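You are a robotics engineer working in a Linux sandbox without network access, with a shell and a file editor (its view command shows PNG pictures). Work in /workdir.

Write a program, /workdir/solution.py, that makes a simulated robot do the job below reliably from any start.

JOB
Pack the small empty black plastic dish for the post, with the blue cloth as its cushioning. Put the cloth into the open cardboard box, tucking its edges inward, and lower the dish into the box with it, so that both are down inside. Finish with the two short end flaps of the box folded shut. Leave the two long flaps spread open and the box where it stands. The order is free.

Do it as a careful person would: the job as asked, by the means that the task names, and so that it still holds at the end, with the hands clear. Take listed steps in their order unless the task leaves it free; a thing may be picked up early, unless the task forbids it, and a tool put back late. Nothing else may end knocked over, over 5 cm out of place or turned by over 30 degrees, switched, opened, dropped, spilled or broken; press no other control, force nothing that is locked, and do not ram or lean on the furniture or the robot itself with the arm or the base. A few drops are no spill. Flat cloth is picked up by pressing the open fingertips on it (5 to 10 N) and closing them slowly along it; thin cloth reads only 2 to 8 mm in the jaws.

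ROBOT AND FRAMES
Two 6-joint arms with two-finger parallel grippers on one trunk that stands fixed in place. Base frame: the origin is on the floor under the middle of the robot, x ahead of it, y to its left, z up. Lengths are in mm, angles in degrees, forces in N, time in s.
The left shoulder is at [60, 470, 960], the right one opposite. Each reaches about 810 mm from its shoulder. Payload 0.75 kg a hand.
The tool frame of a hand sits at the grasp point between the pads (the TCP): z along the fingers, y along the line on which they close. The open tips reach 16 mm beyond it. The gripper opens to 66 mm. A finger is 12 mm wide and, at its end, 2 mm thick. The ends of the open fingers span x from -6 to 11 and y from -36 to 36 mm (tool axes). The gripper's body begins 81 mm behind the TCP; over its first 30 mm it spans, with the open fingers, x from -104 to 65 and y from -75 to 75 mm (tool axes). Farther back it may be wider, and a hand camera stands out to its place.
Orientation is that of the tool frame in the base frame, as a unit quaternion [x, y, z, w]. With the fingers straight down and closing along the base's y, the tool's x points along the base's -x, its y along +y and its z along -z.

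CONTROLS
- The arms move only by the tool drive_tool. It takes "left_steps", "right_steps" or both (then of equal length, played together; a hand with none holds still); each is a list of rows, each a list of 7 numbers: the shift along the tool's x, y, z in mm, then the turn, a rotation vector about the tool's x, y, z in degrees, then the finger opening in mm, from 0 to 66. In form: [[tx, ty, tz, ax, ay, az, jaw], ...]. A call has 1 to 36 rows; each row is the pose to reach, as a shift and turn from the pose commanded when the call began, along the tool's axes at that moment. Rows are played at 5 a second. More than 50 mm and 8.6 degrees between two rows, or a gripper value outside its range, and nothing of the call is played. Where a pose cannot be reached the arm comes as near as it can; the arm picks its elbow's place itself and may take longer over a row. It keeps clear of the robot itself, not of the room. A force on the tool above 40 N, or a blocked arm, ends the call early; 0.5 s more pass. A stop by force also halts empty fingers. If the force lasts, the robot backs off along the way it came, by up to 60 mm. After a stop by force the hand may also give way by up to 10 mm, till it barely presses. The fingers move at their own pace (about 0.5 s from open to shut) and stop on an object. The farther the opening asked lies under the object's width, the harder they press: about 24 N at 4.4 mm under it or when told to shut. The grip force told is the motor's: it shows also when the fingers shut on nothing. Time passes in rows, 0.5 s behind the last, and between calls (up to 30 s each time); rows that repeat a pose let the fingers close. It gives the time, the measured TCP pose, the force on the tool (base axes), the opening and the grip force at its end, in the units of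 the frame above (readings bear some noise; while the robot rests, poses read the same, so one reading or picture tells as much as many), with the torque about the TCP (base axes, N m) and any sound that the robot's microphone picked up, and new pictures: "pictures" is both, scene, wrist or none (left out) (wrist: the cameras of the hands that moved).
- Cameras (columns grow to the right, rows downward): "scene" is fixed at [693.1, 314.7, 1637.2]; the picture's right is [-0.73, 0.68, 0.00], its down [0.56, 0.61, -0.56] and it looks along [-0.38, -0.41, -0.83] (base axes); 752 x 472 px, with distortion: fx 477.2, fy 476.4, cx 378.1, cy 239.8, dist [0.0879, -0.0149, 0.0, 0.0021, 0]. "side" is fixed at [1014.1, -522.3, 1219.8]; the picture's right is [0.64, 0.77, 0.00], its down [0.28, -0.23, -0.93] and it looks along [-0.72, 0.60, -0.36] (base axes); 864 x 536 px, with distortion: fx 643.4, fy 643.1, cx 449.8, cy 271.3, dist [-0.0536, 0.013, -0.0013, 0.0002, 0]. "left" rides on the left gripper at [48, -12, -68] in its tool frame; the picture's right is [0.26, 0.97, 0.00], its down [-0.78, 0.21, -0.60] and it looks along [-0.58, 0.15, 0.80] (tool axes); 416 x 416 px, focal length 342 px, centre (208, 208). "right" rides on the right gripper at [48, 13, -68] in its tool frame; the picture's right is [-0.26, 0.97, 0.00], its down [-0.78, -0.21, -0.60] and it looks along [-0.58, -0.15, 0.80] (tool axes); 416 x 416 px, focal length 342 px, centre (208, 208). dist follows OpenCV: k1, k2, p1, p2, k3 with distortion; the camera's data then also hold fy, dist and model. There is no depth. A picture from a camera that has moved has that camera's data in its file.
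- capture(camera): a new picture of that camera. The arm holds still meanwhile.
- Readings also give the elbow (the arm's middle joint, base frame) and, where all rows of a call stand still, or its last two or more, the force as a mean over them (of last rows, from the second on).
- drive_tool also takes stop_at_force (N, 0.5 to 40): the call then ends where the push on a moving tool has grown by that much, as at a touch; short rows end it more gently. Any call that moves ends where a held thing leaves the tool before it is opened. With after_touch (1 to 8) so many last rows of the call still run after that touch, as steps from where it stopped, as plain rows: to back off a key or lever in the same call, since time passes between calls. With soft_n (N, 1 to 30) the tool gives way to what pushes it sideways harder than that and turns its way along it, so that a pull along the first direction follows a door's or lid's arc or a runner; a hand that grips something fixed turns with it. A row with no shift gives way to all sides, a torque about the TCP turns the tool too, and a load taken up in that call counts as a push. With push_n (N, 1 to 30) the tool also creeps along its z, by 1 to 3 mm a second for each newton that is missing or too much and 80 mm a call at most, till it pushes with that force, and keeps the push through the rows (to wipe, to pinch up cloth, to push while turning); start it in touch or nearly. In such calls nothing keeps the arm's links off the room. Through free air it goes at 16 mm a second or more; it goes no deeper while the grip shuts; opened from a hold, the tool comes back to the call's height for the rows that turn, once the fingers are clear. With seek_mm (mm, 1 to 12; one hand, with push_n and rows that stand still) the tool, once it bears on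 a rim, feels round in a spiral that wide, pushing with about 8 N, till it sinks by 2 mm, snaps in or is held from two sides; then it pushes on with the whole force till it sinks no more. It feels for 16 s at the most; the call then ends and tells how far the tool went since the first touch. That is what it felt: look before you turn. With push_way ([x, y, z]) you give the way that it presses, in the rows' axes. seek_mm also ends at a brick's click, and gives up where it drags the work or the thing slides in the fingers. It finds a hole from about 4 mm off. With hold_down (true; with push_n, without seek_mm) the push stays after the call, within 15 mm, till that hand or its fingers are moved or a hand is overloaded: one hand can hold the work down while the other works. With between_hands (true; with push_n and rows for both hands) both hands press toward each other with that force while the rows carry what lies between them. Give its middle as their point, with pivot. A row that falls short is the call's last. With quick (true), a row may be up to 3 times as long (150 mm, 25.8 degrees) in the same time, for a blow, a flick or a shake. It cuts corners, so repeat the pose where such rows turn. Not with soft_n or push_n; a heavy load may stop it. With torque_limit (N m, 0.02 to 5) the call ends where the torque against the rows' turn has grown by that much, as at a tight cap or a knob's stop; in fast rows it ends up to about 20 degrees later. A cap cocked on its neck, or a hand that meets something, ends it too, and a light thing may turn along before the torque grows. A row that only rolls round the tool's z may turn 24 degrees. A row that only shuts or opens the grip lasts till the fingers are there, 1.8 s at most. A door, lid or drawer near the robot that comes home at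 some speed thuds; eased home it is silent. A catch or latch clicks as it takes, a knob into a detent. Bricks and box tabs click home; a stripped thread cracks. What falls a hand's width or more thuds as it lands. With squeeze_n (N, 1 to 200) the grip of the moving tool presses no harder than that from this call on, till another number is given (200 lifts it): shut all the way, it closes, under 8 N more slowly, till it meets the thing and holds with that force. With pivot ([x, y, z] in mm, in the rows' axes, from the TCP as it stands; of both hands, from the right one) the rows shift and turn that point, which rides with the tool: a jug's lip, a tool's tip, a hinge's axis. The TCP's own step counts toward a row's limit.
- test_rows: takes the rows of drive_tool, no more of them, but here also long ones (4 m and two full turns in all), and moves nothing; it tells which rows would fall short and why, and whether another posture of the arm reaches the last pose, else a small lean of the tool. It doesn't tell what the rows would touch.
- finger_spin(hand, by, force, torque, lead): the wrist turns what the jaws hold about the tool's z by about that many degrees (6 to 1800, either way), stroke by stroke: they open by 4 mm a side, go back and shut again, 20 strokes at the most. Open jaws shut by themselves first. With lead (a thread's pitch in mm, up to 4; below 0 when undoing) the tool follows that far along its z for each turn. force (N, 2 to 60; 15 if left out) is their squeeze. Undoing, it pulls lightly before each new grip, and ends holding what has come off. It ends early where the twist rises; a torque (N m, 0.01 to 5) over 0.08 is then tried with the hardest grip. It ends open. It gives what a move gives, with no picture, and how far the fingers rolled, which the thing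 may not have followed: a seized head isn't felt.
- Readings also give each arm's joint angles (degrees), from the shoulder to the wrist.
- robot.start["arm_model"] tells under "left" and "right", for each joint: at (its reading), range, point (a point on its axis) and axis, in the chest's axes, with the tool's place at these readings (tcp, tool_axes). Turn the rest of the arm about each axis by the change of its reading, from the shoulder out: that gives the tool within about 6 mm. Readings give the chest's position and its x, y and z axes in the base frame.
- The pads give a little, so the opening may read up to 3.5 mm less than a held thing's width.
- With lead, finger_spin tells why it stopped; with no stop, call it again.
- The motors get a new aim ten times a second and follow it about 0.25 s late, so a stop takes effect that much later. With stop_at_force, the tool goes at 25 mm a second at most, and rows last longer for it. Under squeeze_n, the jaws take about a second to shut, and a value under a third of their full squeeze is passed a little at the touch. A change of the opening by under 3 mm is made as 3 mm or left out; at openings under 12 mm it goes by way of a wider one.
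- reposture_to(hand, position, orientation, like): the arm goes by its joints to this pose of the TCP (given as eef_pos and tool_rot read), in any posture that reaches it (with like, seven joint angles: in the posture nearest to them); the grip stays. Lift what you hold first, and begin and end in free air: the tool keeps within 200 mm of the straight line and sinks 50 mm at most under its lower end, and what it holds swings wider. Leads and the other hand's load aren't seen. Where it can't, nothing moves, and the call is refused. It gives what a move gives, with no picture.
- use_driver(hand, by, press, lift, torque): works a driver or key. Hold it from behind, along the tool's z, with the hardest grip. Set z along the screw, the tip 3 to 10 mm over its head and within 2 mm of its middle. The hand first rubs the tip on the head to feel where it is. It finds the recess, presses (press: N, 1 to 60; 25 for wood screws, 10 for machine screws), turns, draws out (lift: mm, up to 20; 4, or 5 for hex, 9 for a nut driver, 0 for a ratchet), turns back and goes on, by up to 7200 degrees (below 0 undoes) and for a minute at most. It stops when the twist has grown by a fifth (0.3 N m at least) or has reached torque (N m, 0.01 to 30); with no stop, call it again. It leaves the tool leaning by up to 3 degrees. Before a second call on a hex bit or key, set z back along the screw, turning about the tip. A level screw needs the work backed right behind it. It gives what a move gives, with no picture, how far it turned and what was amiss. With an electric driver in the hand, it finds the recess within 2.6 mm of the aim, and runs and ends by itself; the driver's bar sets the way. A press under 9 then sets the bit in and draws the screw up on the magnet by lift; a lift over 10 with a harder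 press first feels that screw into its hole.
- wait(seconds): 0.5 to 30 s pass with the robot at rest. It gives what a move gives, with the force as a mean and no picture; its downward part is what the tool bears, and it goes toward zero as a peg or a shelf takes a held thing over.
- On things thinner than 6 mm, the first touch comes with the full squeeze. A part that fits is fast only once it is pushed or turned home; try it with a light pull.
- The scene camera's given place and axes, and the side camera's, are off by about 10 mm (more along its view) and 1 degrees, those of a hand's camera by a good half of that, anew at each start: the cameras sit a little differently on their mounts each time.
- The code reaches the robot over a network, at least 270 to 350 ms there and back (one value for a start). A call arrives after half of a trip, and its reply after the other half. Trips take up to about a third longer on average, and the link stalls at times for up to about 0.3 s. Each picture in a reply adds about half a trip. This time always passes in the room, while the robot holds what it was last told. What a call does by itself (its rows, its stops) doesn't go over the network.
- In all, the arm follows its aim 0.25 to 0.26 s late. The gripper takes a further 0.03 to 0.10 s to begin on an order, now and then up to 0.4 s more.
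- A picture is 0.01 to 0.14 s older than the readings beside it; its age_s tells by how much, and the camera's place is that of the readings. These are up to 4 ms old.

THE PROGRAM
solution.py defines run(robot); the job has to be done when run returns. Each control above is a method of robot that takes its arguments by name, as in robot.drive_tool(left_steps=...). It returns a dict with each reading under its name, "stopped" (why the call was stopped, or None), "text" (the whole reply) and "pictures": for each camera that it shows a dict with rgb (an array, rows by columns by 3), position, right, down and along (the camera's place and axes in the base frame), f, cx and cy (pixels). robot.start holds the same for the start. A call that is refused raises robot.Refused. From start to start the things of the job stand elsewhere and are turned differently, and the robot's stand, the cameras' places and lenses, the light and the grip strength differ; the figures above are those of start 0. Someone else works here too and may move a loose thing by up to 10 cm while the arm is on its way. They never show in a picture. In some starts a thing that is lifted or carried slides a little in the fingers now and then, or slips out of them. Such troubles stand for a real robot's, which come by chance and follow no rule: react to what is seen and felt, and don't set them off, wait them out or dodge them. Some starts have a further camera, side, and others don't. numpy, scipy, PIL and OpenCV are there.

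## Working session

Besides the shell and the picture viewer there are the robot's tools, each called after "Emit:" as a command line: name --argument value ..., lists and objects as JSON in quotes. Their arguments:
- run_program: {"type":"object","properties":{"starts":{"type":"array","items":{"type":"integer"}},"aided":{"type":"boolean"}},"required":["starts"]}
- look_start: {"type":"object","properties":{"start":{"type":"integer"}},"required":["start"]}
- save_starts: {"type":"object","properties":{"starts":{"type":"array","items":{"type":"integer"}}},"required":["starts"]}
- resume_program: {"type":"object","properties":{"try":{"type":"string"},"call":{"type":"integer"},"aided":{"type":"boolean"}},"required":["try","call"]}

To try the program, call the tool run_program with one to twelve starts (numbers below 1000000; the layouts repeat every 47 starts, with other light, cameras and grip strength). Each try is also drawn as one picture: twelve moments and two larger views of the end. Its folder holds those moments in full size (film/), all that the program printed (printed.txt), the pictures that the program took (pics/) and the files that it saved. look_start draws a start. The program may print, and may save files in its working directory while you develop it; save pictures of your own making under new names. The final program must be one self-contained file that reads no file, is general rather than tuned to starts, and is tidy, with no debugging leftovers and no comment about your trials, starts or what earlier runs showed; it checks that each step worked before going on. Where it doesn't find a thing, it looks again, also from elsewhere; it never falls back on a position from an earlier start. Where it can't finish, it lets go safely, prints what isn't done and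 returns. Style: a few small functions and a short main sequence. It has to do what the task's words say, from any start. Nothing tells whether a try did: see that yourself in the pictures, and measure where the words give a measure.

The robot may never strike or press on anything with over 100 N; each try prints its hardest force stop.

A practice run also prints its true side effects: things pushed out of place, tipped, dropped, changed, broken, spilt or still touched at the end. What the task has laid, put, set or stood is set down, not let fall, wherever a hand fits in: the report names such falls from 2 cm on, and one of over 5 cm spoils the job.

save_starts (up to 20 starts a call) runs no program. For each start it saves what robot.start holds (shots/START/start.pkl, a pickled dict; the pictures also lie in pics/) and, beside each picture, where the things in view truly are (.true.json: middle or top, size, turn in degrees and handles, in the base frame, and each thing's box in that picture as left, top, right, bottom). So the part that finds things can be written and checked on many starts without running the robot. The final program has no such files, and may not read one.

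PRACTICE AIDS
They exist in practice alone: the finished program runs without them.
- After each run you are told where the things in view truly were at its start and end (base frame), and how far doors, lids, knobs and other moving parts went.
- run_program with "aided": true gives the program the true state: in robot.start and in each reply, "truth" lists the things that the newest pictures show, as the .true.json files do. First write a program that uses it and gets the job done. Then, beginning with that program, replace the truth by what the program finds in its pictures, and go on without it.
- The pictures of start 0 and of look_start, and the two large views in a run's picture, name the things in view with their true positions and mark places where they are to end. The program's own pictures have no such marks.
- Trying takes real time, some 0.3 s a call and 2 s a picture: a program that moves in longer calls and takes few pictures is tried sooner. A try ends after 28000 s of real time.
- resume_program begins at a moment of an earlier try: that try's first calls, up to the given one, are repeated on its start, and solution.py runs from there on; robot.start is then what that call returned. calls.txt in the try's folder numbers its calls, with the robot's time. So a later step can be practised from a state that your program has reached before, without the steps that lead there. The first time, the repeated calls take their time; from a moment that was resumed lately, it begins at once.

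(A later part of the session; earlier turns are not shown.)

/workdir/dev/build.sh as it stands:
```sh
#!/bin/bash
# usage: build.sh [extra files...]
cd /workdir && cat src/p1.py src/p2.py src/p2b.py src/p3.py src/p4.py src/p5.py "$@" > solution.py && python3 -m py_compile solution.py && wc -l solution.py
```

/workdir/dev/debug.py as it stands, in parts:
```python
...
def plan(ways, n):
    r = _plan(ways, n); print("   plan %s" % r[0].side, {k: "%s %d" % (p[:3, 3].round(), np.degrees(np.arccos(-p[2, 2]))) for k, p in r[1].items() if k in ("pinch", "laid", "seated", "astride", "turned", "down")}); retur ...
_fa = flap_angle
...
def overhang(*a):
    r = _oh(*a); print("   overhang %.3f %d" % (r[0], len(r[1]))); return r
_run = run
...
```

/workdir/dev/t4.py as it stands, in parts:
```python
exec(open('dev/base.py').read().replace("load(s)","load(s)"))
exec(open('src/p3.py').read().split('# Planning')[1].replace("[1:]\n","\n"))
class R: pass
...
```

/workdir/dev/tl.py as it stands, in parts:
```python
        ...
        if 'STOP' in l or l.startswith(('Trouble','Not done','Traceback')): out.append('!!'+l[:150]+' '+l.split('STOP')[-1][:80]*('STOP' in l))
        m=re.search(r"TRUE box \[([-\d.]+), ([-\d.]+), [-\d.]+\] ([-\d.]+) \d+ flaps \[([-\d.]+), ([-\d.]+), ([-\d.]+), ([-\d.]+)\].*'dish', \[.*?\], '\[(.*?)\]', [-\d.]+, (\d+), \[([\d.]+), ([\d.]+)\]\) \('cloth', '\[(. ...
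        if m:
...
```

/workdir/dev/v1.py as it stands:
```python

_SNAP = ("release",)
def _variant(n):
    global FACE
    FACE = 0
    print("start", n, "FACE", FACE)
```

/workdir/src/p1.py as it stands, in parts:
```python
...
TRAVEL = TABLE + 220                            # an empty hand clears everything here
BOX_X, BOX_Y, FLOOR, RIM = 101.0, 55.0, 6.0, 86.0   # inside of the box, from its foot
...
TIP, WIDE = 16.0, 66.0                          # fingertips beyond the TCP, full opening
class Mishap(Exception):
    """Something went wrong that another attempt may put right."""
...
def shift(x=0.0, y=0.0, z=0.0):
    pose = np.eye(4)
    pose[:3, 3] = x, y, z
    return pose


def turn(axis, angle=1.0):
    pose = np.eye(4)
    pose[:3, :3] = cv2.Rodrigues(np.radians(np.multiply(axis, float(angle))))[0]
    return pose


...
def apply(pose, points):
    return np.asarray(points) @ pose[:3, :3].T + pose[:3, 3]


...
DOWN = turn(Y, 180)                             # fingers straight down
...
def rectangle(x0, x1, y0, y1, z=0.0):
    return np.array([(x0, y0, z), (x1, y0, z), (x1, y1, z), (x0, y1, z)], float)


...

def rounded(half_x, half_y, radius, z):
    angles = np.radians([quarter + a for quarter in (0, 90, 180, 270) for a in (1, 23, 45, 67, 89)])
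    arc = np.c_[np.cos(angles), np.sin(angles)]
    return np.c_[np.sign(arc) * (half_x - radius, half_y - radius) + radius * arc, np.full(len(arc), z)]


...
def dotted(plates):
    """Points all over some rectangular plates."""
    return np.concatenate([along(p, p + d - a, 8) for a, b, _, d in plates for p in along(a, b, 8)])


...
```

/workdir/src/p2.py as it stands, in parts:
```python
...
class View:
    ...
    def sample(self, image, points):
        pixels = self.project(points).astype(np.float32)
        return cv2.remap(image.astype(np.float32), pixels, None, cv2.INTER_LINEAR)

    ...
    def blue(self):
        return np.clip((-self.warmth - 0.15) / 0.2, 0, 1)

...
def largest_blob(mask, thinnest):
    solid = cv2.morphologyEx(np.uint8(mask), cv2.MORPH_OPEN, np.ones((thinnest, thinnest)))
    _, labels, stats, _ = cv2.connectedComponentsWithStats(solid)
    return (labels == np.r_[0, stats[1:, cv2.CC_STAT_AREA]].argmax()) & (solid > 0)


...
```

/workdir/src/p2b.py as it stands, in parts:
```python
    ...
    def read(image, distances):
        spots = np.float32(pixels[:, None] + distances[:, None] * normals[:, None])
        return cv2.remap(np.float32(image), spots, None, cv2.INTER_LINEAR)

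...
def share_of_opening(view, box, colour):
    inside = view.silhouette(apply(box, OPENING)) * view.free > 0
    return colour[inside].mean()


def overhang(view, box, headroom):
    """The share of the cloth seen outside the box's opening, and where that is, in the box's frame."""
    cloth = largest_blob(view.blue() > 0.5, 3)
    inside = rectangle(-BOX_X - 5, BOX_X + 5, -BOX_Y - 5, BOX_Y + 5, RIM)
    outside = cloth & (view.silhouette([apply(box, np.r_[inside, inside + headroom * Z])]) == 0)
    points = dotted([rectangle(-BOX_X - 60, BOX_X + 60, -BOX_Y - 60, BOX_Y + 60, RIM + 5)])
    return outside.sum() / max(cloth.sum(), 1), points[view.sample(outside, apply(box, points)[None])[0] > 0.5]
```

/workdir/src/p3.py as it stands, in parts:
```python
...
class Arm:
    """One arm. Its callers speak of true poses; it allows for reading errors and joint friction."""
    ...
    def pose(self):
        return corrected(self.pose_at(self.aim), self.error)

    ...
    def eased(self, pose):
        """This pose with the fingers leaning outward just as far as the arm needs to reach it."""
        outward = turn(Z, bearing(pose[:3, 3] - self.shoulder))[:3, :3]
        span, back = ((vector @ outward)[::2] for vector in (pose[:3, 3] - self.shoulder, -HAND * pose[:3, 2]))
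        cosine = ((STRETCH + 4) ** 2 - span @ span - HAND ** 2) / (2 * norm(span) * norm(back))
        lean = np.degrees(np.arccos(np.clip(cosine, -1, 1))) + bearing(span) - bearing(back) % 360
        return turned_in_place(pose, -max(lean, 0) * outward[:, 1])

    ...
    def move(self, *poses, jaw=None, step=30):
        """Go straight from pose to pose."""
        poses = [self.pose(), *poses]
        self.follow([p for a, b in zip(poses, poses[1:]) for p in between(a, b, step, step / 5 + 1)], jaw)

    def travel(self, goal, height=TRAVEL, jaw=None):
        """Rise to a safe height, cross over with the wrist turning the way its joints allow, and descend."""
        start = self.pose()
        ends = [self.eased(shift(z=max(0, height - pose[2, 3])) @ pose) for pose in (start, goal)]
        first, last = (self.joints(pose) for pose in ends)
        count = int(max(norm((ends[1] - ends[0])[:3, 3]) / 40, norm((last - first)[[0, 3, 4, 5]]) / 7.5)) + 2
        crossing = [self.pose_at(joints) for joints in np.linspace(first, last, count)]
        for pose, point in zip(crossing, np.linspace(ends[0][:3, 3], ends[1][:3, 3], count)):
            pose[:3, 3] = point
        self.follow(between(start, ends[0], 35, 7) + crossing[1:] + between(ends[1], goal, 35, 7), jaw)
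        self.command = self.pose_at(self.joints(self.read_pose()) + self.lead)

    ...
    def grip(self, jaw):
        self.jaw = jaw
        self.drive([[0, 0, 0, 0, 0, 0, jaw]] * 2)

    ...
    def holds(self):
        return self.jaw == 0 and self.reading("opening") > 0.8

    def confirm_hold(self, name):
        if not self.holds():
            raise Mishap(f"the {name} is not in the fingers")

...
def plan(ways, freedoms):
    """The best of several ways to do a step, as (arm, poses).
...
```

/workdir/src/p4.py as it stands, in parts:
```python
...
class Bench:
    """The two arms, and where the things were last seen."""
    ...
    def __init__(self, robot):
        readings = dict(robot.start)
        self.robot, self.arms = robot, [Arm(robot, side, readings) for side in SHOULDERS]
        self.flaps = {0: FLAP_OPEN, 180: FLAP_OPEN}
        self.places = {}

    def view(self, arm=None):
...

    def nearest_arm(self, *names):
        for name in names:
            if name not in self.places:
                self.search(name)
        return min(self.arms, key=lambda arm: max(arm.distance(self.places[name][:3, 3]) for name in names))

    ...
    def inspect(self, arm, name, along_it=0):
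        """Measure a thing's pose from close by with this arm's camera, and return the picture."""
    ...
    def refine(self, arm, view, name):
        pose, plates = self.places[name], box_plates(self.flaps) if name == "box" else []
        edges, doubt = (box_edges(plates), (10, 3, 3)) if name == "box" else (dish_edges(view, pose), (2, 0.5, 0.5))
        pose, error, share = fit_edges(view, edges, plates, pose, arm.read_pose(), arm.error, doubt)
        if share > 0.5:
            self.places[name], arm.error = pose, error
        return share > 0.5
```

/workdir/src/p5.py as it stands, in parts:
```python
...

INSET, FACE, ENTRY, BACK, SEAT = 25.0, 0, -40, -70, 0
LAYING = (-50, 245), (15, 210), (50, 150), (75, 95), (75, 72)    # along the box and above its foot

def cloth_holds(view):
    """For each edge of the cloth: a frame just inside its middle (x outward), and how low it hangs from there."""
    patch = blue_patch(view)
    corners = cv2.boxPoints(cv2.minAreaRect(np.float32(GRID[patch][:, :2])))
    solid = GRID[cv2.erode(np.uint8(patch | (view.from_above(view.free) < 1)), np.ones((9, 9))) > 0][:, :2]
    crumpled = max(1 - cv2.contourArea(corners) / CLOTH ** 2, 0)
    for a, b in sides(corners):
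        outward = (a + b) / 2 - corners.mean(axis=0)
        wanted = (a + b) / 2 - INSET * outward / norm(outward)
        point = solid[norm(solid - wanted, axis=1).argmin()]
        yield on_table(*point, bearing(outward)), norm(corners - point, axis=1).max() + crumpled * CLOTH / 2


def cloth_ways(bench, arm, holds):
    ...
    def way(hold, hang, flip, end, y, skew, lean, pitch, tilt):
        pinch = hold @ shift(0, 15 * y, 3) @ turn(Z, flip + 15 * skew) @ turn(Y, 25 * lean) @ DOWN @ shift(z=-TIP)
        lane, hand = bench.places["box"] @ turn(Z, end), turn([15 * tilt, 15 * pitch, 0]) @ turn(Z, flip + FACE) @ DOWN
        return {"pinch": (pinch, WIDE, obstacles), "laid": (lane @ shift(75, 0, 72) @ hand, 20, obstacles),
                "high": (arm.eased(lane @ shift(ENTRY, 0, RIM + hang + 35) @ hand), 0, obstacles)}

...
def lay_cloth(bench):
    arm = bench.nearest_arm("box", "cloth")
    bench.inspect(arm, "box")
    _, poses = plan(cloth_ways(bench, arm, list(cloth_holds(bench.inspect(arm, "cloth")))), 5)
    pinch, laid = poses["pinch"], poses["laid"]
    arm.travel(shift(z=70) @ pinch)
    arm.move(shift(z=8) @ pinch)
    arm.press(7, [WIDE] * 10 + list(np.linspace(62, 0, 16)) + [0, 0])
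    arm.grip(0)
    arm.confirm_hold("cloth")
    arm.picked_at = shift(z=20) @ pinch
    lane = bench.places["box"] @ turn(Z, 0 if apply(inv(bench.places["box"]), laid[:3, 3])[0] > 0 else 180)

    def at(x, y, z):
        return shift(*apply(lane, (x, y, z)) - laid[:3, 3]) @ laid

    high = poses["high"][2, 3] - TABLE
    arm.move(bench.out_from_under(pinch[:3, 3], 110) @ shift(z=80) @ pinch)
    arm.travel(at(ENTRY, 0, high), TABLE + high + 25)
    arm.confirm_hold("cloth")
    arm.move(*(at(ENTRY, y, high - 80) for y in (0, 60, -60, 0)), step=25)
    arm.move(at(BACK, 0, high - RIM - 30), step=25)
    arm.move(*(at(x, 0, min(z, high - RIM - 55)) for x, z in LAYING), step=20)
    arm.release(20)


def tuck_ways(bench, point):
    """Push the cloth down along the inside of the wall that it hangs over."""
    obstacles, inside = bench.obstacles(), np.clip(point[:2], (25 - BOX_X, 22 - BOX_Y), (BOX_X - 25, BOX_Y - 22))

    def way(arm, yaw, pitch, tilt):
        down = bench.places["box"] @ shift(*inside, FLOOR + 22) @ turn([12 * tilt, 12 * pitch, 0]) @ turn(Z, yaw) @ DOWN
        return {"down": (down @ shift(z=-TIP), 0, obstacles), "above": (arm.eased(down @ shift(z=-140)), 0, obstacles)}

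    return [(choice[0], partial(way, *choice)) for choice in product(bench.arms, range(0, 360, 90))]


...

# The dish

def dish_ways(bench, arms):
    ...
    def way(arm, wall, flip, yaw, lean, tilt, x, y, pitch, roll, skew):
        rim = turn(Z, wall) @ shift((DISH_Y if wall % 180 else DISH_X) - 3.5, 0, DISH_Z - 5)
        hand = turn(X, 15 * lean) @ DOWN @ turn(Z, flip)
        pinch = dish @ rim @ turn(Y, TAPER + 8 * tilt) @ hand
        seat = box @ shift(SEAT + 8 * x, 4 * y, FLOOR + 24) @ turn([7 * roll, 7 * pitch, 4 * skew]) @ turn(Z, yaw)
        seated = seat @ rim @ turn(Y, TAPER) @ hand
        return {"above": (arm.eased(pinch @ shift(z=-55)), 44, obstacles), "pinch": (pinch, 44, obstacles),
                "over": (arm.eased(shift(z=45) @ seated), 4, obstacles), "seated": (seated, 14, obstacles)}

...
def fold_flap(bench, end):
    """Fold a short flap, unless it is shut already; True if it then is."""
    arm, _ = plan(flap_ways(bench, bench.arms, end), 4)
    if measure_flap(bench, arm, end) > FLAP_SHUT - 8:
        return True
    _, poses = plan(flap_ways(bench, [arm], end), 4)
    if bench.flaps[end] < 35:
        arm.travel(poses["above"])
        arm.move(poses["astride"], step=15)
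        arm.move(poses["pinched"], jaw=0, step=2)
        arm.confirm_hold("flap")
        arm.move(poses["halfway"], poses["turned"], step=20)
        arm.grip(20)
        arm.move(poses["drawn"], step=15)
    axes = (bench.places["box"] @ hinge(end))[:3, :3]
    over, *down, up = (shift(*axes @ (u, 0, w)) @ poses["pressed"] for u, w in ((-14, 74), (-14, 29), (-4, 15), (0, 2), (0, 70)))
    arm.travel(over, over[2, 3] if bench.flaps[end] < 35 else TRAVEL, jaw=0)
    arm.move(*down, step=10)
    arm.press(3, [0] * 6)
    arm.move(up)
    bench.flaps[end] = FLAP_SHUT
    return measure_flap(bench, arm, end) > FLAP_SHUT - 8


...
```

```bash
cd /workdir; cp -r src /tmp/src_before_016; python3 - <<'E'
import re
def sub(path, old, new):
    s=open(path).read(); assert s.count(old)==1,(path,old,s.count(old)); open(path,'w').write(s.replace(old,new))

# overhang
s=open('src/p2b.py').read()
s=s[:s.index('def overhang')]+'''def overhang(view, box):
    """The places around the box's opening, in its frame, at which cloth shows."""
    around = dotted([rectangle(-BOX_X - 80, BOX_X + 80, -BOX_Y - 80, BOX_Y + 80, RIM)])
    around = around[beyond_rim(around) > 5]
    cloth = largest_blob(view.blue() * view.free > 0.5, 3)
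    return around[view.sample(cloth, apply(box, around)[None])[0] > 0.5]
'''
open('src/p2b.py','w').write(s)
sub('src/p1.py','''def rounded(half_x''','''def beyond_rim(points):
    return (np.abs(points[:, :2]) - (BOX_X, BOX_Y)).max(axis=1)


def rounded(half_x''')

# travel
sub('src/p3.py','''    def travel(self, goal, height=TRAVEL, jaw=None):
        """Rise to a safe height, cross over with the wrist turning the way its joints allow, and descend."""
''','''    def travel(self, goal, height=TRAVEL, jaw=None):
        """Go through free air, with one more go after a stop: a stretched arm feels its own friction."""
        try:
            self.cross(goal, height, jaw)
        except Mishap:
            self.cross(goal, height, jaw)

    def cross(self, goal, height, jaw):
        """Rise to a safe height, cross over with the wrist turning the way its joints allow, and descend."""
''')

# home of the box
sub('src/p4.py','''        self.places = {}
''','''        self.places, self.box_home = {}, None
''')

s=open('src/p5.py').read()
a,b=s.index('INSET, FACE'),s.index('def cloth_holds')
s=s[:a]+'''INSET = 25.0                                    # of the pinch from the cloth's edge
LAYING = (-50, 245), (15, 210), (50, 150), (75, 95), (75, 72)    # along the box and above its foot


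'''+s[b:]
s=s.replace('flip + FACE','flip').replace('shift(ENTRY, 0, RIM + hang + 35)','shift(0, 0, RIM + hang + 35)')
s=s.replace('at(ENTRY,','at(0,').replace('at(BACK,','at(-78,').replace('shift(SEAT + 8 * x, 4 * y, FLOOR + 24)','shift(5 * x, 4 * y, FLOOR + 18)')
a,b=s.index('def tuck_ways'),s.index('# The dish')
s=s[:a]+'''def tuck_ways(bench, arm, point):
    """Push the cloth inward and down past the rim that it hangs over, then draw it toward the middle."""
    box, obstacles = bench.places["box"], bench.obstacles()
    inside = np.clip(point[:2], (25 - BOX_X, 22 - BOX_Y), (BOX_X - 25, BOX_Y - 22))
    outward = (point[:2] - inside) / norm(point[:2] - inside)

    def way(yaw, pitch, tilt):
        hand = turn([12 * tilt, 12 * pitch, 0]) @ turn(Z, yaw) @ DOWN @ shift(z=-TIP)
        path = (25, RIM + 75), (0, RIM), (0, FLOOR + 25), (-25, FLOOR + 25), (-25, RIM + 75)
        return {step: (arm.eased(box @ shift(*inside + out * outward, height) @ hand), 0, obstacles)
                for step, (out, height) in enumerate(path)}

    return [(arm, partial(way, yaw)) for yaw in range(0, 360, 90)]


def cloth_in_box(bench, arm):
    """Whether any cloth lies in the box, and the places at which it hangs out."""
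    view, box = bench.inspect(arm, "box"), bench.places["box"]
    return share_of_opening(view, box, view.blue()) > 0.1, overhang(view, box)


def pack_cloth(bench):
    arm = bench.nearest_arm("box")
    inside, stray = cloth_in_box(bench, arm)
    if not inside:
        lay_cloth(bench)
        inside, stray = cloth_in_box(bench, arm)
    for _ in range(5):
        if inside and len(stray) > 2:
            above, *stroke = plan(tuck_ways(bench, arm, stray[beyond_rim(stray).argmax()]), 2)[1].values()
            arm.travel(above, jaw=0)
            arm.move(*stroke, step=12)
            inside, stray = cloth_in_box(bench, arm)
    if not inside or len(stray) > 2:
        raise Mishap("the cloth is not all in the box")


'''+s[b:]
open('src/p5.py','w').write(s)
E
grep -n "inspect(" src/p5.py
```

```text
37:    bench.inspect(arm, "box")
38:    _, poses = plan(cloth_ways(bench, arm, list(cloth_holds(bench.inspect(arm, "cloth")))), 5)
78:    view, box = bench.inspect(arm, "box"), bench.places["box"]
119:    bench.inspect(arm, "box")
120:    bench.inspect(arm, "dish")
141:    view = bench.inspect(bench.nearest_arm("box"), "box")
179:    view = bench.inspect(arm, "box", along_it=hinge(end)[0, 3] * 0.7)
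```

```bash
cd /workdir; python3 - <<'E'
def sub(path, old, new):
    s=open(path).read(); assert s.count(old)==1,(path,old,s.count(old)); open(path,'w').write(s.replace(old,new))
sub('src/p4.py','''        self.places, self.box_home = {}, None
''','''        self.places, self.first_places = {}, {}
''')
sub('src/p4.py','''            self.places[name], arm.error = pose, error
''','''            self.places[name], arm.error = pose, error
            self.first_places.setdefault(name, pose)
''')
sub('src/p4.py','''    def nearest_arm(''','''    def homeward(self):
        """A short shift that takes the box back toward its first place, if it has clearly been nudged."""
        offset = (self.first_places["box"] - self.places["box"])[:3, 3]
        return shift(*offset * np.clip(norm(offset) - 10, 0, 20) / max(norm(offset), 1))

    def nearest_arm(''')
sub('src/p5.py','''        arm.confirm_hold("flap")
''','''        arm.confirm_hold("flap")
        back = bench.homeward()
        poses = {name: back @ pose for name, pose in poses.items()}
''')
s=open('dev/debug.py').read()
s=s.replace('''print("   overhang %.3f %d" % (r[0], len(r[1]))); return r''','''print("   overhang %d" % len(r), r[beyond_rim(r).argmax()] if len(r) else ""); return r''')
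s=s.replace('''"turned", "down")''','''"turned", 2)''')
open('dev/debug.py','w').write(s)
open('dev/v1.py','w').write('''
_SNAP = ("release",)
def _variant(n):
    print("start", n)
''')
# fault injection: the cloth slips at different moments; stop after the cloth step
open('dev/v4.py','w').write('''
_SNAP = ("release",)
_F = {}
def _variant(n):
    _F["when"] = n % 6
    print("start", n, "cloth slips at", _F["when"])
_follow = Arm.follow
def _follow2(s, poses, jaw=None):
    names = []; f = __import__("sys")._getframe(1)
    while f: names.append(f.f_code.co_name); f = f.f_back
    if "lay_cloth" in names and s.holds() and not _F.get("done"):
        _F["k"] = _F.get("k", 0) + 1
        call, share = {0: (2, 0.35), 1: (2, 0.75), 2: (3, 0.2), 3: (3, 0.42), 4: (3, 0.72), 5: (4, 0.99)}[_F["when"]]
        if _F["k"] == call:
            _F["done"] = True; m = max(int(len(poses) * share), 1)
            _follow(s, poses[:m], jaw); print("INJECT slip"); s.grip(25); s.grip(0)
            if poses[m:]: _follow(s, poses[m:], jaw)
            return
    _follow(s, poses, jaw)
Arm.follow = _follow2
def pack_dish(bench): pass
def fold_flaps(bench): pass
''')
E
dev/build.sh dev/key.py dev/v4.py dev/debug.py
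```

```text
1035 solution.py
```

Emit:
run_program --starts '[0,1,2,3,4,5,6,7,8,9,10,11]' --aided true

```text
start 0: the program ran to its end; ended at 118 s after 45 calls; force stops 0; side effects: none; picture: runs/016_start0/film.png
truly, at the start (base frame, mm): wiping cloth middle [573.0, -179.0, 764.0], its own corners [[558.0, 12.0, 764.0], [388.0, -185.0, 765.0], [585.0, -360.0, 764.0], [755.0, -163.0, 765.0]], 100% lying open; box top [343.0, -61.0, 767.0], turned 40.0 degrees; small plastic tub middle [513.0, 127.0, 780.0], turned -59.0 degrees; left box flap middle [254.0, -136.0, 870.0], turned to -30.0 degrees (shut 90.0, open -12.0); right box flap middle [432.0, 13.0, 870.0], turned to -30.0 degrees (shut 90.0, open -12.0); rear box flap middle [290.0, 1.0, 854.0], turned to -80.0 degrees (shut 90.0, open -12.0); front box flap middle [396.0, -124.0, 854.0], turned to -80.0 degrees (shut 90.0, open -12.0); open cardboard box middle [343.0, -61.0, 804.0], turned 40.0 degrees
truly, at the end (base frame, mm): wiping cloth middle [336.0, -49.0, 795.0], its own corners [[258.0, -104.0, 788.0], [253.0, -75.0, 773.0], [380.0, -21.0, 769.0], [382.0, -38.0, 814.0]], 24% lying open; box top [343.0, -61.0, 767.0], turned 40.0 degrees; small plastic tub middle [513.0, 127.0, 780.0], turned -59.0 degrees; left box flap middle [254.0, -136.0, 870.0], turned to -30.1 degrees (shut 90.0, open -12.0); right box flap middle [432.0, 13.0, 870.0], turned to -30.1 degrees (shut 90.0, open -12.0); front box flap middle [396.0, -124.0, 854.0], turned to -80.0 degrees (shut 90.0, open -12.0)
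truly, parts that move: left box flap turns from 90 (shut) to -12 (open) degrees: -30 at the start, -30.1 to -30 on the way, -30.1 at the end; right box flap turns from 90 (shut) to -12 (open) degrees: -30 at the start, -30.1 to -30 on the way, -30.1 at the end; rear box flap turns from 90 (shut) to -12 (open) degrees: -80 at the start, -80 to -80 on the way, -80 at the end; front box flap turns from 90 (shut) to -12 (open) degrees: -80 at the start, -80 to -80 on the way, -80 at the end

start 1: the program ran to its end; ended at 59 s after 22 calls; force stops 0; side effects: none; picture: runs/016_start1/film.png
truly, at the start (base frame, mm): wiping cloth middle [632.0, -21.0, 764.0], its own corners [[486.0, 103.0, 764.0], [506.0, -157.0, 765.0], [768.0, -141.0, 764.0], [749.0, 119.0, 765.0]], 100% lying open; box top [372.0, -2.0, 767.0], turned -90.0 degrees; small plastic tub middle [392.0, 185.0, 780.0], turned -5.0 degrees; left box flap middle [371.0, 114.0, 870.0], turned to -30.0 degrees (shut 90.0, open -12.0); right box flap middle [373.0, -118.0, 870.0], turned to -30.0 degrees (shut 90.0, open -12.0); front box flap middle [290.0, -3.0, 854.0], turned to -80.0 degrees (shut 90.0, open -12.0); rear box flap middle [454.0, -1.0, 854.0], turned to -80.0 degrees (shut 90.0, open -12.0); open cardboard box middle [372.0, -2.0, 804.0], turned -90.0 degrees
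truly, at the end (base frame, mm): wiping cloth middle [367.0, 1.0, 790.0], its own corners [[361.0, -26.0, 769.0], [399.0, -100.0, 800.0], [425.0, -58.0, 771.0], [404.0, 22.0, 810.0]], 26% lying open; small plastic tub middle [392.0, 185.0, 780.0], turned -5.0 degrees; left box flap middle [371.0, 114.0, 870.0], turned to -30.0 degrees (shut 90.0, open -12.0); right box flap middle [373.0, -118.0, 870.0], turned to -30.0 degrees (shut 90.0, open -12.0)
truly, parts that move: left box flap turns from 90 (shut) to -12 (open) degrees: -30 at the start, -30 to -30 on the way, -30 at the end; right box flap turns from 90 (shut) to -12 (open) degrees: -30 at the start, -30 to -30 on the way, -30 at the end; front box flap turns from 90 (shut) to -12 (open) degrees: -80 at the start, -80 to -80 on the way, -80 at the end; rear box flap turns from 90 (shut) to -12 (open) degrees: -80 at the start, -80 to -80 on the way, -80 at the end

start 2: the program ran to its end; ended at 69 s after 28 calls; force stops 0; side effects: none; picture: runs/016_start2/film.png
truly, at the start (base frame, mm): wiping cloth middle [608.0, -144.0, 764.0], its own corners [[593.0, 47.0, 764.0], [424.0, -150.0, 765.0], [620.0, -324.0, 764.0], [790.0, -128.0, 765.0]], 100% lying open; box top [401.0, -8.0, 767.0], turned -127.0 degrees; small plastic tub middle [540.0, 141.0, 780.0], turned 73.0 degrees; left box flap middle [471.0, 85.0, 870.0], turned to -30.0 degrees (shut 90.0, open -12.0); right box flap middle [331.0, -100.0, 870.0], turned to -30.0 degrees (shut 90.0, open -12.0); front box flap middle [336.0, 42.0, 854.0], turned to -80.0 degrees (shut 90.0, open -12.0); open cardboard box middle [401.0, -8.0, 804.0], turned -127.0 degrees; rear box flap middle [466.0, -57.0,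 854.0], turned to -80.0 degrees (shut 90.0, open -12.0)
truly, at the end (base frame, mm): wiping cloth middle [415.0, 10.0, 795.0], its own corners [[364.0, 22.0, 770.0], [400.0, -47.0, 770.0], [410.0, -73.0, 770.0], [445.0, -31.0, 770.0]], 21% lying open; box top [401.0, -8.0, 767.0], turned -127.0 degrees; small plastic tub middle [540.0, 141.0, 780.0], turned 73.0 degrees; left box flap middle [471.0, 85.0, 870.0], turned to -30.0 degrees (shut 90.0, open -12.0); right box flap middle [331.0, -100.0, 870.0], turned to -30.0 degrees (shut 90.0, open -12.0); front box flap middle [336.0, 42.0, 854.0], turned to -80.0 degrees (shut 90.0, open -12.0)
truly, parts that move: left box flap turns from 90 (shut) to -12 (open) degrees: -30 at the start, -30 to -30 on the way, -30 at the end; right box flap turns from 90 (shut) to -12 (open) degrees: -30 at the start, -30 to -30 on the way, -30 at the end; front box flap turns from 90 (shut) to -12 (open) degrees: -80 at the start, -80 to -80 on the way, -80 at the end; rear box flap turns from 90 (shut) to -12 (open) degrees: -80 at the start, -80 to -80 on the way, -80 at the end

start 3: the program ran to its end; ended at 74 s after 29 calls; force stops 0; side effects: none; picture: runs/016_start3/film.png
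truly, at the start (base frame, mm): wiping cloth middle [573.0, -250.0, 764.0], its own corners [[558.0, -59.0, 764.0], [388.0, -256.0, 765.0], [585.0, -430.0, 764.0], [755.0, -234.0, 765.0]], 100% lying open; box top [419.0, -45.0, 767.0], turned -41.0 degrees; small plastic tub middle [569.0, 49.0, 780.0], turned 25.0 degrees; left box flap middle [331.0, 30.0, 870.0], turned to -30.0 degrees (shut 90.0, open -12.0); right box flap middle [506.0, -121.0, 870.0], turned to -30.0 degrees (shut 90.0, open -12.0); front box flap middle [365.0, -107.0, 854.0], turned to -80.0 degrees (shut 90.0, open -12.0); rear box flap middle [472.0, 17.0, 854.0], turned to -80.0 degrees (shut 90.0, open -12.0); open cardboard box middle [419.0, -45.0, 804.0], turned -41.0 degrees
truly, at the end (base frame, mm): wiping cloth middle [434.0, -56.0, 791.0], its own corners [[414.0, -34.0, 769.0], [429.0, 15.0, 770.0], [377.0, -16.0, 770.0], [388.0, -83.0, 770.0]], 22% lying open; box top [419.0, -45.0, 767.0], turned -41.0 degrees; small plastic tub middle [569.0, 49.0, 780.0], turned 25.0 degrees; left box flap middle [331.0, 30.0, 870.0], turned to -30.0 degrees (shut 90.0, open -12.0); right box flap middle [506.0, -121.0, 870.0], turned to -30.0 degrees (shut 90.0, open -12.0); front box flap middle [365.0, -107.0, 854.0], turned to -80.0 degrees (shut 90.0, open -12.0)
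truly, parts that move: left box flap turns from 90 (shut) to -12 (open) degrees: -30 at the start, -30 to -30 on the way, -30 at the end; right box flap turns from 90 (shut) to -12 (open) degrees: -30 at the start, -30 to -30 on the way, -30 at the end; front box flap turns from 90 (shut) to -12 (open) degrees: -80 at the start, -80 to -80 on the way, -80 at the end; rear box flap turns from 90 (shut) to -12 (open) degrees: -80 at the start, -80 to -80 on the way, -80 at the end

start 4: the program ran to its end; ended at 72 s after 29 calls; force stops 0; side effects: none; picture: runs/016_start4/film.png
truly, at the start (base frame, mm): wiping cloth middle [573.0, -250.0, 764.0], its own corners [[558.0, -59.0, 764.0], [388.0, -256.0, 765.0], [585.0, -430.0, 764.0], [755.0, -234.0, 765.0]], 100% lying open; box top [386.0, -85.0, 767.0], turned -161.0 degrees; small plastic tub middle [542.0, 96.0, 780.0], turned -29.0 degrees; left box flap middle [495.0, -47.0, 870.0], turned to -30.0 degrees (shut 90.0, open -12.0); right box flap middle [277.0, -123.0, 870.0], turned to -30.0 degrees (shut 90.0, open -12.0); front box flap middle [359.0, -8.0, 854.0], turned to -80.0 degrees (shut 90.0, open -12.0); rear box flap middle [413.0, -162.0, 854.0], turned to -80.0 degrees (shut 90.0, open -12.0); open cardboard box middle [386.0, -85.0, 804.0], turned -161.0 degrees
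truly, at the end (base frame, mm): wiping cloth middle [371.0, -89.0, 791.0], its own corners [[329.0, -143.0, 770.0], [440.0, -121.0, 772.0], [406.0, -25.0, 770.0], [338.0, -88.0, 770.0]], 23% lying open; box top [386.0, -85.0, 767.0], turned -161.0 degrees; small plastic tub middle [542.0, 96.0, 780.0], turned -29.0 degrees; left box flap middle [495.0, -47.0, 870.0], turned to -30.0 degrees (shut 90.0, open -12.0); right box flap middle [277.0, -123.0, 870.0], turned to -30.0 degrees (shut 90.0, open -12.0); rear box flap middle [413.0, -162.0, 854.0], turned to -80.0 degrees (shut 90.0, open -12.0)
truly, parts that move: left box flap turns from 90 (shut) to -12 (open) degrees: -30 at the start, -30 to -30 on the way, -30 at the end; right box flap turns from 90 (shut) to -12 (open) degrees: -30 at the start, -30 to -30 on the way, -30 at the end; front box flap turns from 90 (shut) to -12 (open) degrees: -80 at the start, -80 to -80 on the way, -80 at the end; rear box flap turns from 90 (shut) to -12 (open) degrees: -80 at the start, -80 to -80 on the way, -80 at the end

start 5: the program ran to its end; ended at 64 s after 28 calls; force stops 0; side effects: none; picture: runs/016_start5/film.png
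truly, at the start (base frame, mm): wiping cloth middle [573.0, -179.0, 764.0], its own corners [[558.0, 12.0, 764.0], [388.0, -186.0, 765.0], [585.0, -360.0, 764.0], [755.0, -163.0, 765.0]], 100% lying open; box top [367.0, -60.0, 767.0], turned 35.0 degrees; small plastic tub middle [548.0, 111.0, 780.0], turned 171.0 degrees; left box flap middle [272.0, -126.0, 870.0], turned to -30.0 degrees (shut 90.0, open -12.0); right box flap middle [462.0, 6.0, 870.0], turned to -30.0 degrees (shut 90.0, open -12.0); front box flap middle [414.0, -127.0, 854.0], turned to -80.0 degrees (shut 90.0, open -12.0); rear box flap middle [320.0, 7.0, 854.0], turned to -80.0 degrees (shut 90.0, open -12.0); open cardboard box middle [367.0, -60.0, 804.0], turned 35.0 degrees
truly, at the end (base frame, mm): wiping cloth middle [326.0, -84.0, 798.0], its own corners [[331.0, -33.0, 770.0], [343.0, -137.0, 771.0], [380.0, -96.0, 773.0], [381.0, -85.0, 770.0]], 16% lying open; box top [367.0, -60.0, 767.0], turned 35.0 degrees; small plastic tub middle [548.0, 111.0, 780.0], turned 171.0 degrees; left box flap middle [272.0, -126.0, 870.0], turned to -30.0 degrees (shut 90.0, open -12.0); right box flap middle [462.0, 6.0, 870.0], turned to -30.0 degrees (shut 90.0, open -12.0); front box flap middle [414.0, -127.0, 854.0], turned to -80.0 degrees (shut 90.0, open -12.0)
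truly, parts that move: left box flap turns from 90 (shut) to -12 (open) degrees: -30 at the start, -30 to -30 on the way, -30 at the end; right box flap turns from 90 (shut) to -12 (open) degrees: -30 at the start, -30 to -30 on the way, -30 at the end; front box flap turns from 90 (shut) to -12 (open) degrees: -80 at the start, -80 to -80 on the way, -80 at the end; rear box flap turns from 90 (shut) to -12 (open) degrees: -80 at the start, -80 to -80 on the way, -80 at the end

start 6: the program ran to its end; ended at 115 s after 44 calls; force stops 0; side effects: none; picture: runs/016_start6/film.png
truly, at the start (base frame, mm): wiping cloth middle [608.0, -214.0, 764.0], its own corners [[593.0, -24.0, 764.0], [424.0, -221.0, 765.0], [620.0, -395.0, 764.0], [790.0, -198.0, 765.0]], 100% lying open; box top [418.0, -53.0, 767.0], turned -159.0 degrees; small plastic tub middle [624.0, 67.0, 780.0], turned 83.0 degrees; left box flap middle [526.0, -12.0, 870.0], turned to -30.0 degrees (shut 90.0, open -12.0); right box flap middle [310.0, -95.0, 870.0], turned to -30.0 degrees (shut 90.0, open -12.0); front box flap middle [389.0, 23.0, 854.0], turned to -80.0 degrees (shut 90.0, open -12.0); rear box flap middle [447.0, -129.0, 854.0], turned to -80.0 degrees (shut 90.0, open -12.0); open cardboard box middle [418.0, -53.0, 804.0], turned -159.0 degrees
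truly, at the end (base frame, mm): wiping cloth middle [421.0, -46.0, 792.0], its own corners [[330.0, -43.0, 770.0], [405.0, -114.0, 770.0], [516.0, -36.0, 770.0], [451.0, -50.0, 798.0]], 28% lying open; small plastic tub middle [624.0, 67.0, 780.0], turned 83.0 degrees; left box flap middle [526.0, -12.0, 870.0], turned to -30.0 degrees (shut 90.0, open -12.0); right box flap middle [310.0, -95.0, 870.0], turned to -30.1 degrees (shut 90.0, open -12.0); rear box flap middle [447.0, -129.0, 854.0], turned to -80.0 degrees (shut 90.0, open -12.0)
truly, parts that move: left box flap turns from 90 (shut) to -12 (open) degrees: -30 at the start, -30 to -30 on the way, -30 at the end; right box flap turns from 90 (shut) to -12 (open) degrees: -30 at the start, -30.1 to -30 on the way, -30.1 at the end; front box flap turns from 90 (shut) to -12 (open) degrees: -80 at the start, -80 to -80 on the way, -80 at the end; rear box flap turns from 90 (shut) to -12 (open) degrees: -80 at the start, -80 to -80 on the way, -80 at the end

start 7: the program ran to its end; ended at 59 s after 22 calls; force stops 0; side effects: none; picture: runs/016_start7/film.png
truly, at the start (base frame, mm): wiping cloth middle [573.0, -179.0, 764.0], its own corners [[558.0, 12.0, 764.0], [388.0, -186.0, 765.0], [585.0, -360.0, 764.0], [755.0, -163.0, 765.0]], 100% lying open; box top [389.0, -35.0, 767.0], turned -135.0 degrees; small plastic tub middle [499.0, 139.0, 780.0], turned -23.0 degrees; left box flap middle [471.0, 47.0, 870.0], turned to -30.0 degrees (shut 90.0, open -12.0); right box flap middle [307.0, -117.0, 870.0], turned to -30.0 degrees (shut 90.0, open -12.0); front box flap middle [331.0, 23.0, 854.0], turned to -80.0 degrees (shut 90.0, open -12.0); rear box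 flap middle [447.0, -93.0, 854.0], turned to -80.0 degrees (shut 90.0, open -12.0); open cardboard box middle [389.0, -35.0, 804.0], turned -135.0 degrees
truly, at the end (base frame, mm): wiping cloth middle [393.0, -27.0, 791.0], its own corners [[483.0, 5.0, 784.0], [480.0, -11.0, 786.0], [388.0, -12.0, 769.0], [304.0, -43.0, 799.0]], 26% lying open; box top [386.0, -33.0, 767.0], turned -134.0 degrees; small plastic tub middle [499.0, 139.0, 780.0], turned -23.0 degrees; left box flap middle [466.0, 50.0, 870.0], turned to -30.0 degrees (shut 90.0, open -12.0); right box flap middle [306.0, -117.0, 870.0], turned to -30.0 degrees (shut 90.0, open -12.0); rear box flap middle [445.0, -90.0, 854.0], turned to -80.0 degrees (shut 90.0, open -12.0)
truly, parts that move: left box flap turns from 90 (shut) to -12 (open) degrees: -30 at the start, -30 to -30 on the way, -30 at the end; right box flap turns from 90 (shut) to -12 (open) degrees: -30 at the start, -30 to -30 on the way, -30 at the end; front box flap turns from 90 (shut) to -12 (open) degrees: -80 at the start, -80 to -80 on the way, -80 at the end; rear box flap turns from 90 (shut) to -12 (open) degrees: -80 at the start, -80 to -80 on the way, -80 at the end

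start 8: the program ran to its end; ended at 68 s after 28 calls; force stops 0; side effects: none; picture: runs/016_start8/film.png
truly, at the start (base frame, mm): wiping cloth middle [573.0, -179.0, 764.0], its own corners [[558.0, 12.0, 764.0], [388.0, -186.0, 765.0], [585.0, -360.0, 764.0], [755.0, -163.0, 765.0]], 100% lying open; box top [355.0, -30.0, 767.0], turned 51.0 degrees; small plastic tub middle [493.0, 91.0, 780.0], turned -126.0 degrees; left box flap middle [281.0, -119.0, 870.0], turned to -30.0 degrees (shut 90.0, open -12.0); right box flap middle [428.0, 60.0, 870.0], turned to -30.0 degrees (shut 90.0, open -12.0); front box flap middle [418.0, -82.0, 854.0], turned to -80.0 degrees (shut 90.0, open -12.0); rear box flap middle [292.0, 22.0, 854.0], turned to -80.0 degrees (shut 90.0, open -12.0); open cardboard box middle [355.0, -30.0, 804.0], turned 51.0 degrees
truly, at the end (base frame, mm): wiping cloth middle [354.0, -32.0, 794.0], its own corners [[424.0, 41.0, 787.0], [393.0, 22.0, 770.0], [295.0, -30.0, 773.0], [369.0, -65.0, 769.0]], 25% lying open; box top [355.0, -30.0, 767.0], turned 51.0 degrees; small plastic tub middle [493.0, 91.0, 780.0], turned -126.0 degrees; left box flap middle [281.0, -119.0, 870.0], turned to -30.0 degrees (shut 90.0, open -12.0); right box flap middle [428.0, 60.0, 870.0], turned to -30.0 degrees (shut 90.0, open -12.0); front box flap middle [418.0, -82.0, 854.0], turned to -80.0 degrees (shut 90.0, open -12.0)
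truly, parts that move: left box flap turns from 90 (shut) to -12 (open) degrees: -30 at the start, -30 to -30 on the way, -30 at the end; right box flap turns from 90 (shut) to -12 (open) degrees: -30 at the start, -30 to -30 on the way, -30 at the end; front box flap turns from 90 (shut) to -12 (open) degrees: -80 at the start, -80 to -80 on the way, -80 at the end; rear box flap turns from 90 (shut) to -12 (open) degrees: -80 at the start, -80 to -80 on the way, -80 at the end

start 9: the program ran to its end; ended at 70 s after 29 calls; force stops 0; side effects: none; picture: runs/016_start9/film.png
truly, at the start (base frame, mm): wiping cloth middle [608.0, -214.0, 764.0], its own corners [[593.0, -24.0, 764.0], [424.0, -221.0, 765.0], [620.0, -395.0, 764.0], [790.0, -198.0, 765.0]], 100% lying open; box top [394.0, -64.0, 767.0], turned 16.0 degrees; small plastic tub middle [623.0, 91.0, 780.0], turned -105.0 degrees; left box flap middle [283.0, -97.0, 870.0], turned to -30.0 degrees (shut 90.0, open -12.0); right box flap middle [505.0, -32.0, 870.0], turned to -30.0 degrees (shut 90.0, open -12.0); rear box flap middle [371.0, 14.0, 854.0], turned to -80.0 degrees (shut 90.0, open -12.0); front box flap middle [417.0, -143.0, 854.0], turned to -80.0 degrees (shut 90.0, open -12.0); open cardboard box middle [394.0, -64.0, 804.0], turned 16.0 degrees
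truly, at the end (base frame, mm): wiping cloth middle [379.0, -57.0, 794.0], its own corners [[388.0, -52.0, 769.0], [419.0, -3.0, 792.0], [466.0, 5.0, 789.0], [367.0, -22.0, 771.0]], 23% lying open; box top [394.0, -64.0, 767.0], turned 16.0 degrees; small plastic tub middle [623.0, 91.0, 780.0], turned -105.0 degrees; left box flap middle [283.0, -97.0, 870.0], turned to -30.0 degrees (shut 90.0, open -12.0); right box flap middle [505.0, -32.0, 870.0], turned to -30.0 degrees (shut 90.0, open -12.0); front box flap middle [417.0, -143.0, 854.0], turned to -80.0 degrees (shut 90.0, open -12.0)
truly, parts that move: left box flap turns from 90 (shut) to -12 (open) degrees: -30 at the start, -30 to -30 on the way, -30 at the end; right box flap turns from 90 (shut) to -12 (open) degrees: -30 at the start, -30 to -30 on the way, -30 at the end; rear box flap turns from 90 (shut) to -12 (open) degrees: -80 at the start, -80 to -80 on the way, -80 at the end; front box flap turns from 90 (shut) to -12 (open) degrees: -80 at the start, -80 to -80 on the way, -80 at the end

start 10: the program ran to its end; ended at 75 s after 30 calls; force stops 0; side effects: none; picture: runs/016_start10/film.png
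truly, at the start (base frame, mm): wiping cloth middle [573.0, -179.0, 764.0], its own corners [[558.0, 12.0, 764.0], [388.0, -186.0, 765.0], [585.0, -360.0, 764.0], [755.0, -163.0, 765.0]], 100% lying open; box top [379.0, 3.0, 767.0], turned 45.0 degrees; small plastic tub middle [542.0, 115.0, 780.0], turned -103.0 degrees; left box flap middle [296.0, -78.0, 870.0], turned to -30.0 degrees (shut 90.0, open -12.0); right box flap middle [462.0, 84.0, 870.0], turned to -30.0 degrees (shut 90.0, open -12.0); front box flap middle [436.0, -56.0, 854.0], turned to -80.0 degrees (shut 90.0, open -12.0); rear box flap middle [322.0, 61.0, 854.0], turned to -80.0 degrees (shut 90.0, open -12.0); open cardboard box middle [379.0, 3.0, 804.0], turned 45.0 degrees
truly, at the end (base frame, mm): wiping cloth middle [384.0, 6.0, 797.0], its own corners [[378.0, -43.0, 770.0], [392.0, -39.0, 786.0], [377.0, -25.0, 787.0], [422.0, -29.0, 770.0]], 19% lying open; small plastic tub middle [542.0, 115.0, 780.0], turned -103.0 degrees; left box flap middle [296.0, -78.0, 870.0], turned to -30.0 degrees (shut 90.0, open -12.0); right box flap middle [462.0, 84.0, 870.0], turned to -30.0 degrees (shut 90.0, open -12.0); rear box flap middle [322.0, 61.0, 854.0], turned to -80.0 degrees (shut 90.0, open -12.0); front box flap middle [436.0, -56.0, 854.0], turned to -80.0 degrees (shut 90.0, open -12.0)
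truly, parts that move: left box flap turns from 90 (shut) to -12 (open) degrees: -30 at the start, -30 to -30 on the way, -30 at the end; right box flap turns from 90 (shut) to -12 (open) degrees: -30 at the start, -30 to -30 on the way, -30 at the end; front box flap turns from 90 (shut) to -12 (open) degrees: -80 at the start, -80 to -80 on the way, -80 at the end; rear box flap turns from 90 (shut) to -12 (open) degrees: -80 at the start, -80 to -80 on the way, -80 at the end

start 11: the program ran to its end; ended at 66 s after 28 calls; force stops 0; side effects: none; picture: runs/016_start11/film.png
truly, at the start (base frame, mm): wiping cloth middle [573.0, -179.0, 764.0], its own corners [[558.0, 12.0, 764.0], [388.0, -186.0, 765.0], [585.0, -360.0, 764.0], [755.0, -163.0, 765.0]], 100% lying open; box top [375.0, -23.0, 767.0], turned -131.0 degrees; small plastic tub middle [500.0, 153.0, 780.0], turned 150.0 degrees; left box flap middle [451.0, 65.0, 870.0], turned to -30.0 degrees (shut 90.0, open -12.0); right box flap middle [299.0, -110.0, 870.0], turned to -30.0 degrees (shut 90.0, open -12.0); front box flap middle [313.0, 31.0, 854.0], turned to -80.0 degrees (shut 90.0, open -12.0); rear box flap middle [437.0, -76.0, 854.0], turned to -80.0 degrees (shut 90.0, open -12.0); open cardboard box middle [375.0, -23.0, 804.0], turned -131.0 degrees
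truly, at the end (base frame, mm): wiping cloth middle [391.0, 8.0, 796.0], its own corners [[338.0, 15.0, 772.0], [403.0, 54.0, 774.0], [374.0, 48.0, 781.0], [467.0, 28.0, 777.0]], 21% lying open; box top [375.0, -23.0, 767.0], turned -131.0 degrees; small plastic tub middle [500.0, 153.0, 780.0], turned 150.0 degrees; left box flap middle [451.0, 65.0, 870.0], turned to -30.0 degrees (shut 90.0, open -12.0); right box flap middle [299.0, -110.0, 870.0], turned to -30.0 degrees (shut 90.0, open -12.0); rear box flap middle [437.0, -76.0, 854.0], turned to -80.0 degrees (shut 90.0, open -12.0); front box flap middle [313.0, 31.0, 854.0], turned to -80.0 degrees (shut 90.0, open -12.0)
truly, parts that move: left box flap turns from 90 (shut) to -12 (open) degrees: -30 at the start, -30 to -30 on the way, -30 at the end; right box flap turns from 90 (shut) to -12 (open) degrees: -30 at the start, -30 to -30 on the way, -30 at the end; front box flap turns from 90 (shut) to -12 (open) degrees: -80 at the start, -80 to -80 on the way, -80 at the end; rear box flap turns from 90 (shut) to -12 (open) degrees: -80 at the start, -80 to -80 on the way, -80 at the end
```

```bash
cd /workdir; for n in 0 1 2 3 4 5 6 7 8 9 10 11; do d=runs/016_start$n; echo "== $(head -1 $d/printed.txt)"; grep -v '^$' $d/printed.txt | grep -o "INJECT.*\|Trouble.*\|overhang.*\|share [0-9].*\|Packed.*\|Not done.*\|'cloth', '[^']*', [0-9.]*\|plan right {2.*\|plan left {2.*" | uniq | sed "s/'cloth', //" | tr '\n' '|' | cut -c1-700; echo; done; cat dev/mont.py
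```

```text
== start 0 cloth slips at 0
'[ 100.3 -238.2    3. ]', 766.0|share 0.00|overhang 30 [ -63. -135.   86.]|'[ 100.3 -238.2    3. ]', 766.0|INJECT slip|Trouble: the cloth is not in the fingers|'[  21.2 -217.5   20. ]', 815.0|share 0.00|overhang 15 [ -39.3 -135.    86. ]|'[  21.2 -217.5   20. ]', 815.0|'[ 2.2 15.1 35. ]', 843.0|'[ 2.4 13.7 34. ]', 843.0|share 0.50|overhang 0 |Packed.|

== start 1 cloth slips at 1
'[ 19. 260.   3.]', 766.0|share 0.00|overhang 23 [-55.1 135.   86. ]|'[ 19. 260.   3.]', 766.0|INJECT slip|Trouble: the cloth is not in the fingers|'[-3. -5. 29.]', 836.0|share 0.51|overhang 0 |Packed.|

== start 2 cloth slips at 2
'[-16.  247.2   3. ]', 766.0|share 0.00|overhang 47 [  0. 135.  86.]|'[-16.  247.2   3. ]', 766.0|INJECT slip|'[-22.8   0.3  34. ]', 842.0|share 0.34|overhang 0 |Packed.|

== start 3 cloth slips at 3
'[250.7 -53.7   3. ]', 766.0|share 0.00|overhang 136 [-181.    15.9   86. ]|'[250.7 -53.7   3. ]', 766.0|INJECT slip|'[18.5  1.5 30. ]', 830.0|share 0.42|overhang 0 |Packed.|

== start 4 cloth slips at 4
'[-123.1  216.9    3. ]', 766.0|share 0.00|overhang 37 [ -70.8 -135.    86. ]|'[-123.1  216.9    3. ]', 766.0|INJECT slip|'[15.5 -1.1 30. ]', 848.0|share 0.47|overhang 0 |Packed.|

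== start 5 cloth slips at 5
'[ 100.5 -215.6    3. ]', 766.0|share 0.00|overhang 46 [-63. 135.  86.]|'[ 100.5 -215.6    3. ]', 766.0|INJECT slip|'[-47.4   3.9  37. ]', 857.0|share 0.41|overhang 0 |Packed.|

== start 6 cloth slips at 0
'[-119.7  218.4    3. ]', 766.0|share 0.00|overhang 62 [ -55.1 -135.    86. ]|'[-119.7  218.4    3. ]', 766.0|INJECT slip|Trouble: the cloth is not in the fingers|'[-46.7 257.9  16. ]', 818.0|share 0.00|overhang 5 [ -23.6 -135.    86. ]|'[-46.7 257.9  16. ]', 818.0|'[-5.5 -8.6 32. ]', 838.0|'[-5.3 -5.5 31. ]', 841.0|share 0.61|overhang 0 |Packed.|

== start 7 cloth slips at 1
'[-28.3 231.9   3. ]', 766.0|share 0.00|overhang 69 [-102.3 -135.    86. ]|'[-28.3 231.9   3. ]', 766.0|INJECT slip|Trouble: the cloth is not in the fingers|'[-9.2  0.9 30. ]', 843.0|share 0.57|overhang 0 |Packed.|

== start 8 cloth slips at 2
'[  21.4 -263.2    3. ]', 766.0|share 0.00|overhang 36 [ 15.7 135.   86. ]|'[  21.4 -263.2    3. ]', 766.0|INJECT slip|'[-2.8  0.3 33. ]', 853.0|'[-2.2 -0.5 33. ]', 853.0|share 0.46|overhang 0 |Packed.|

== start 9 cloth slips at 3
'[ 164.4 -203.2    3. ]', 766.0|share 0.00|overhang 29 [ -31.5 -135.    86. ]|'[ 164.4 -203.2    3. ]', 766.0|INJECT slip|'[-12.5  10.9  33. ]', 861.0|share 0.56|overhang 0 |Packed.|

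== start 10 cloth slips at 4
'[   8.5 -265.9    3. ]', 766.0|share 0.00|overhang 52 [ -86.6 -135.    86. ]|'[   8.5 -265.9    3. ]', 766.0|INJECT slip|'[ 5.7 -1.3 36. ]', 858.0|share 0.39|overhang 0 |Packed.|

== start 11 cloth slips at 5
'[-12.2 251.8   3. ]', 766.0|share 0.00|overhang 77 [-118. -135.   86.]|'[-12.2 251.8   3. ]', 766.0|INJECT slip|'[-33.9  -8.3  35. ]', 852.0|share 0.42|overhang 0 |Packed.|

import sys,cv2,numpy as np
def mont(files,out,cols=3,w=None,labels=None):
    ims=[cv2.imread(f) if isinstance(f,str) else f for f in files]
    if w is None: w=ims[0].shape[1]
    ims=[cv2.resize(i,(w,int(i.shape[0]*w/i.shape[1])),interpolation=cv2.INTER_AREA) for i in ims]
    h=max(i.shape[0] for i in ims)
    rows=(len(ims)+cols-1)//cols
    M=np.zeros((rows*h,cols*w,3),np.uint8)
    for k,i in enumerate(ims):
        i=i.copy()
        t=labels[k] if labels else (files[k][-28:] if isinstance(files[k],str) else str(k))
        cv2.putText(i,str(t),(3,14),0,0.45,(0,0,255),1)
        M[(k//cols)*h:(k//cols)*h+i.shape[0],(k%cols)*w:(k%cols+1)*w]=i
    cv2.imwrite(out,M)
if __name__=='__main__':
    mont(sys.argv[4:],sys.argv[1],int(sys.argv[2]),int(sys.argv[3]))
```

```bash
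cd /workdir; cat > dev/v5.py <<'E'

_SNAP = ("release", "pack_cloth")
_F = {}
def _variant(n):
    _F["when"] = [(0, 62), (0, -70), (105, 0), (-120, 10), (95, 55), (20, 85)][n % 6]
    print("start", n, "cloth let go at", _F["when"])
_binit = Bench.__init__
def _binit2(s, r): _binit(s, r); _F["b"] = s
Bench.__init__ = _binit2
_follow = Arm.follow
def _follow2(s, poses, jaw=None):
    names = []; f = __import__("sys")._getframe(1)
    while f: names.append(f.f_code.co_name); f = f.f_back
    if "lay_cloth" in names and s.holds() and not _F.get("done"):
        _F["k"] = _F.get("k", 0) + 1
        if _F["k"] == 3:
            _F["done"] = True
            s.move(shift(*_F["b"].places["box"][:3, :3] @ (*_F["when"], 0)) @ s.pose()); s.robot.wait(seconds=2)
            print("INJECT slip"); s.grip(25); s.grip(0); raise Mishap("injected")
    _follow(s, poses, jaw)
Arm.follow = _follow2
def pack_dish(bench): pass
def fold_flaps(bench): pass
E
dev/build.sh dev/key.py dev/v5.py dev/debug.py
```

```text
1036 solution.py
```

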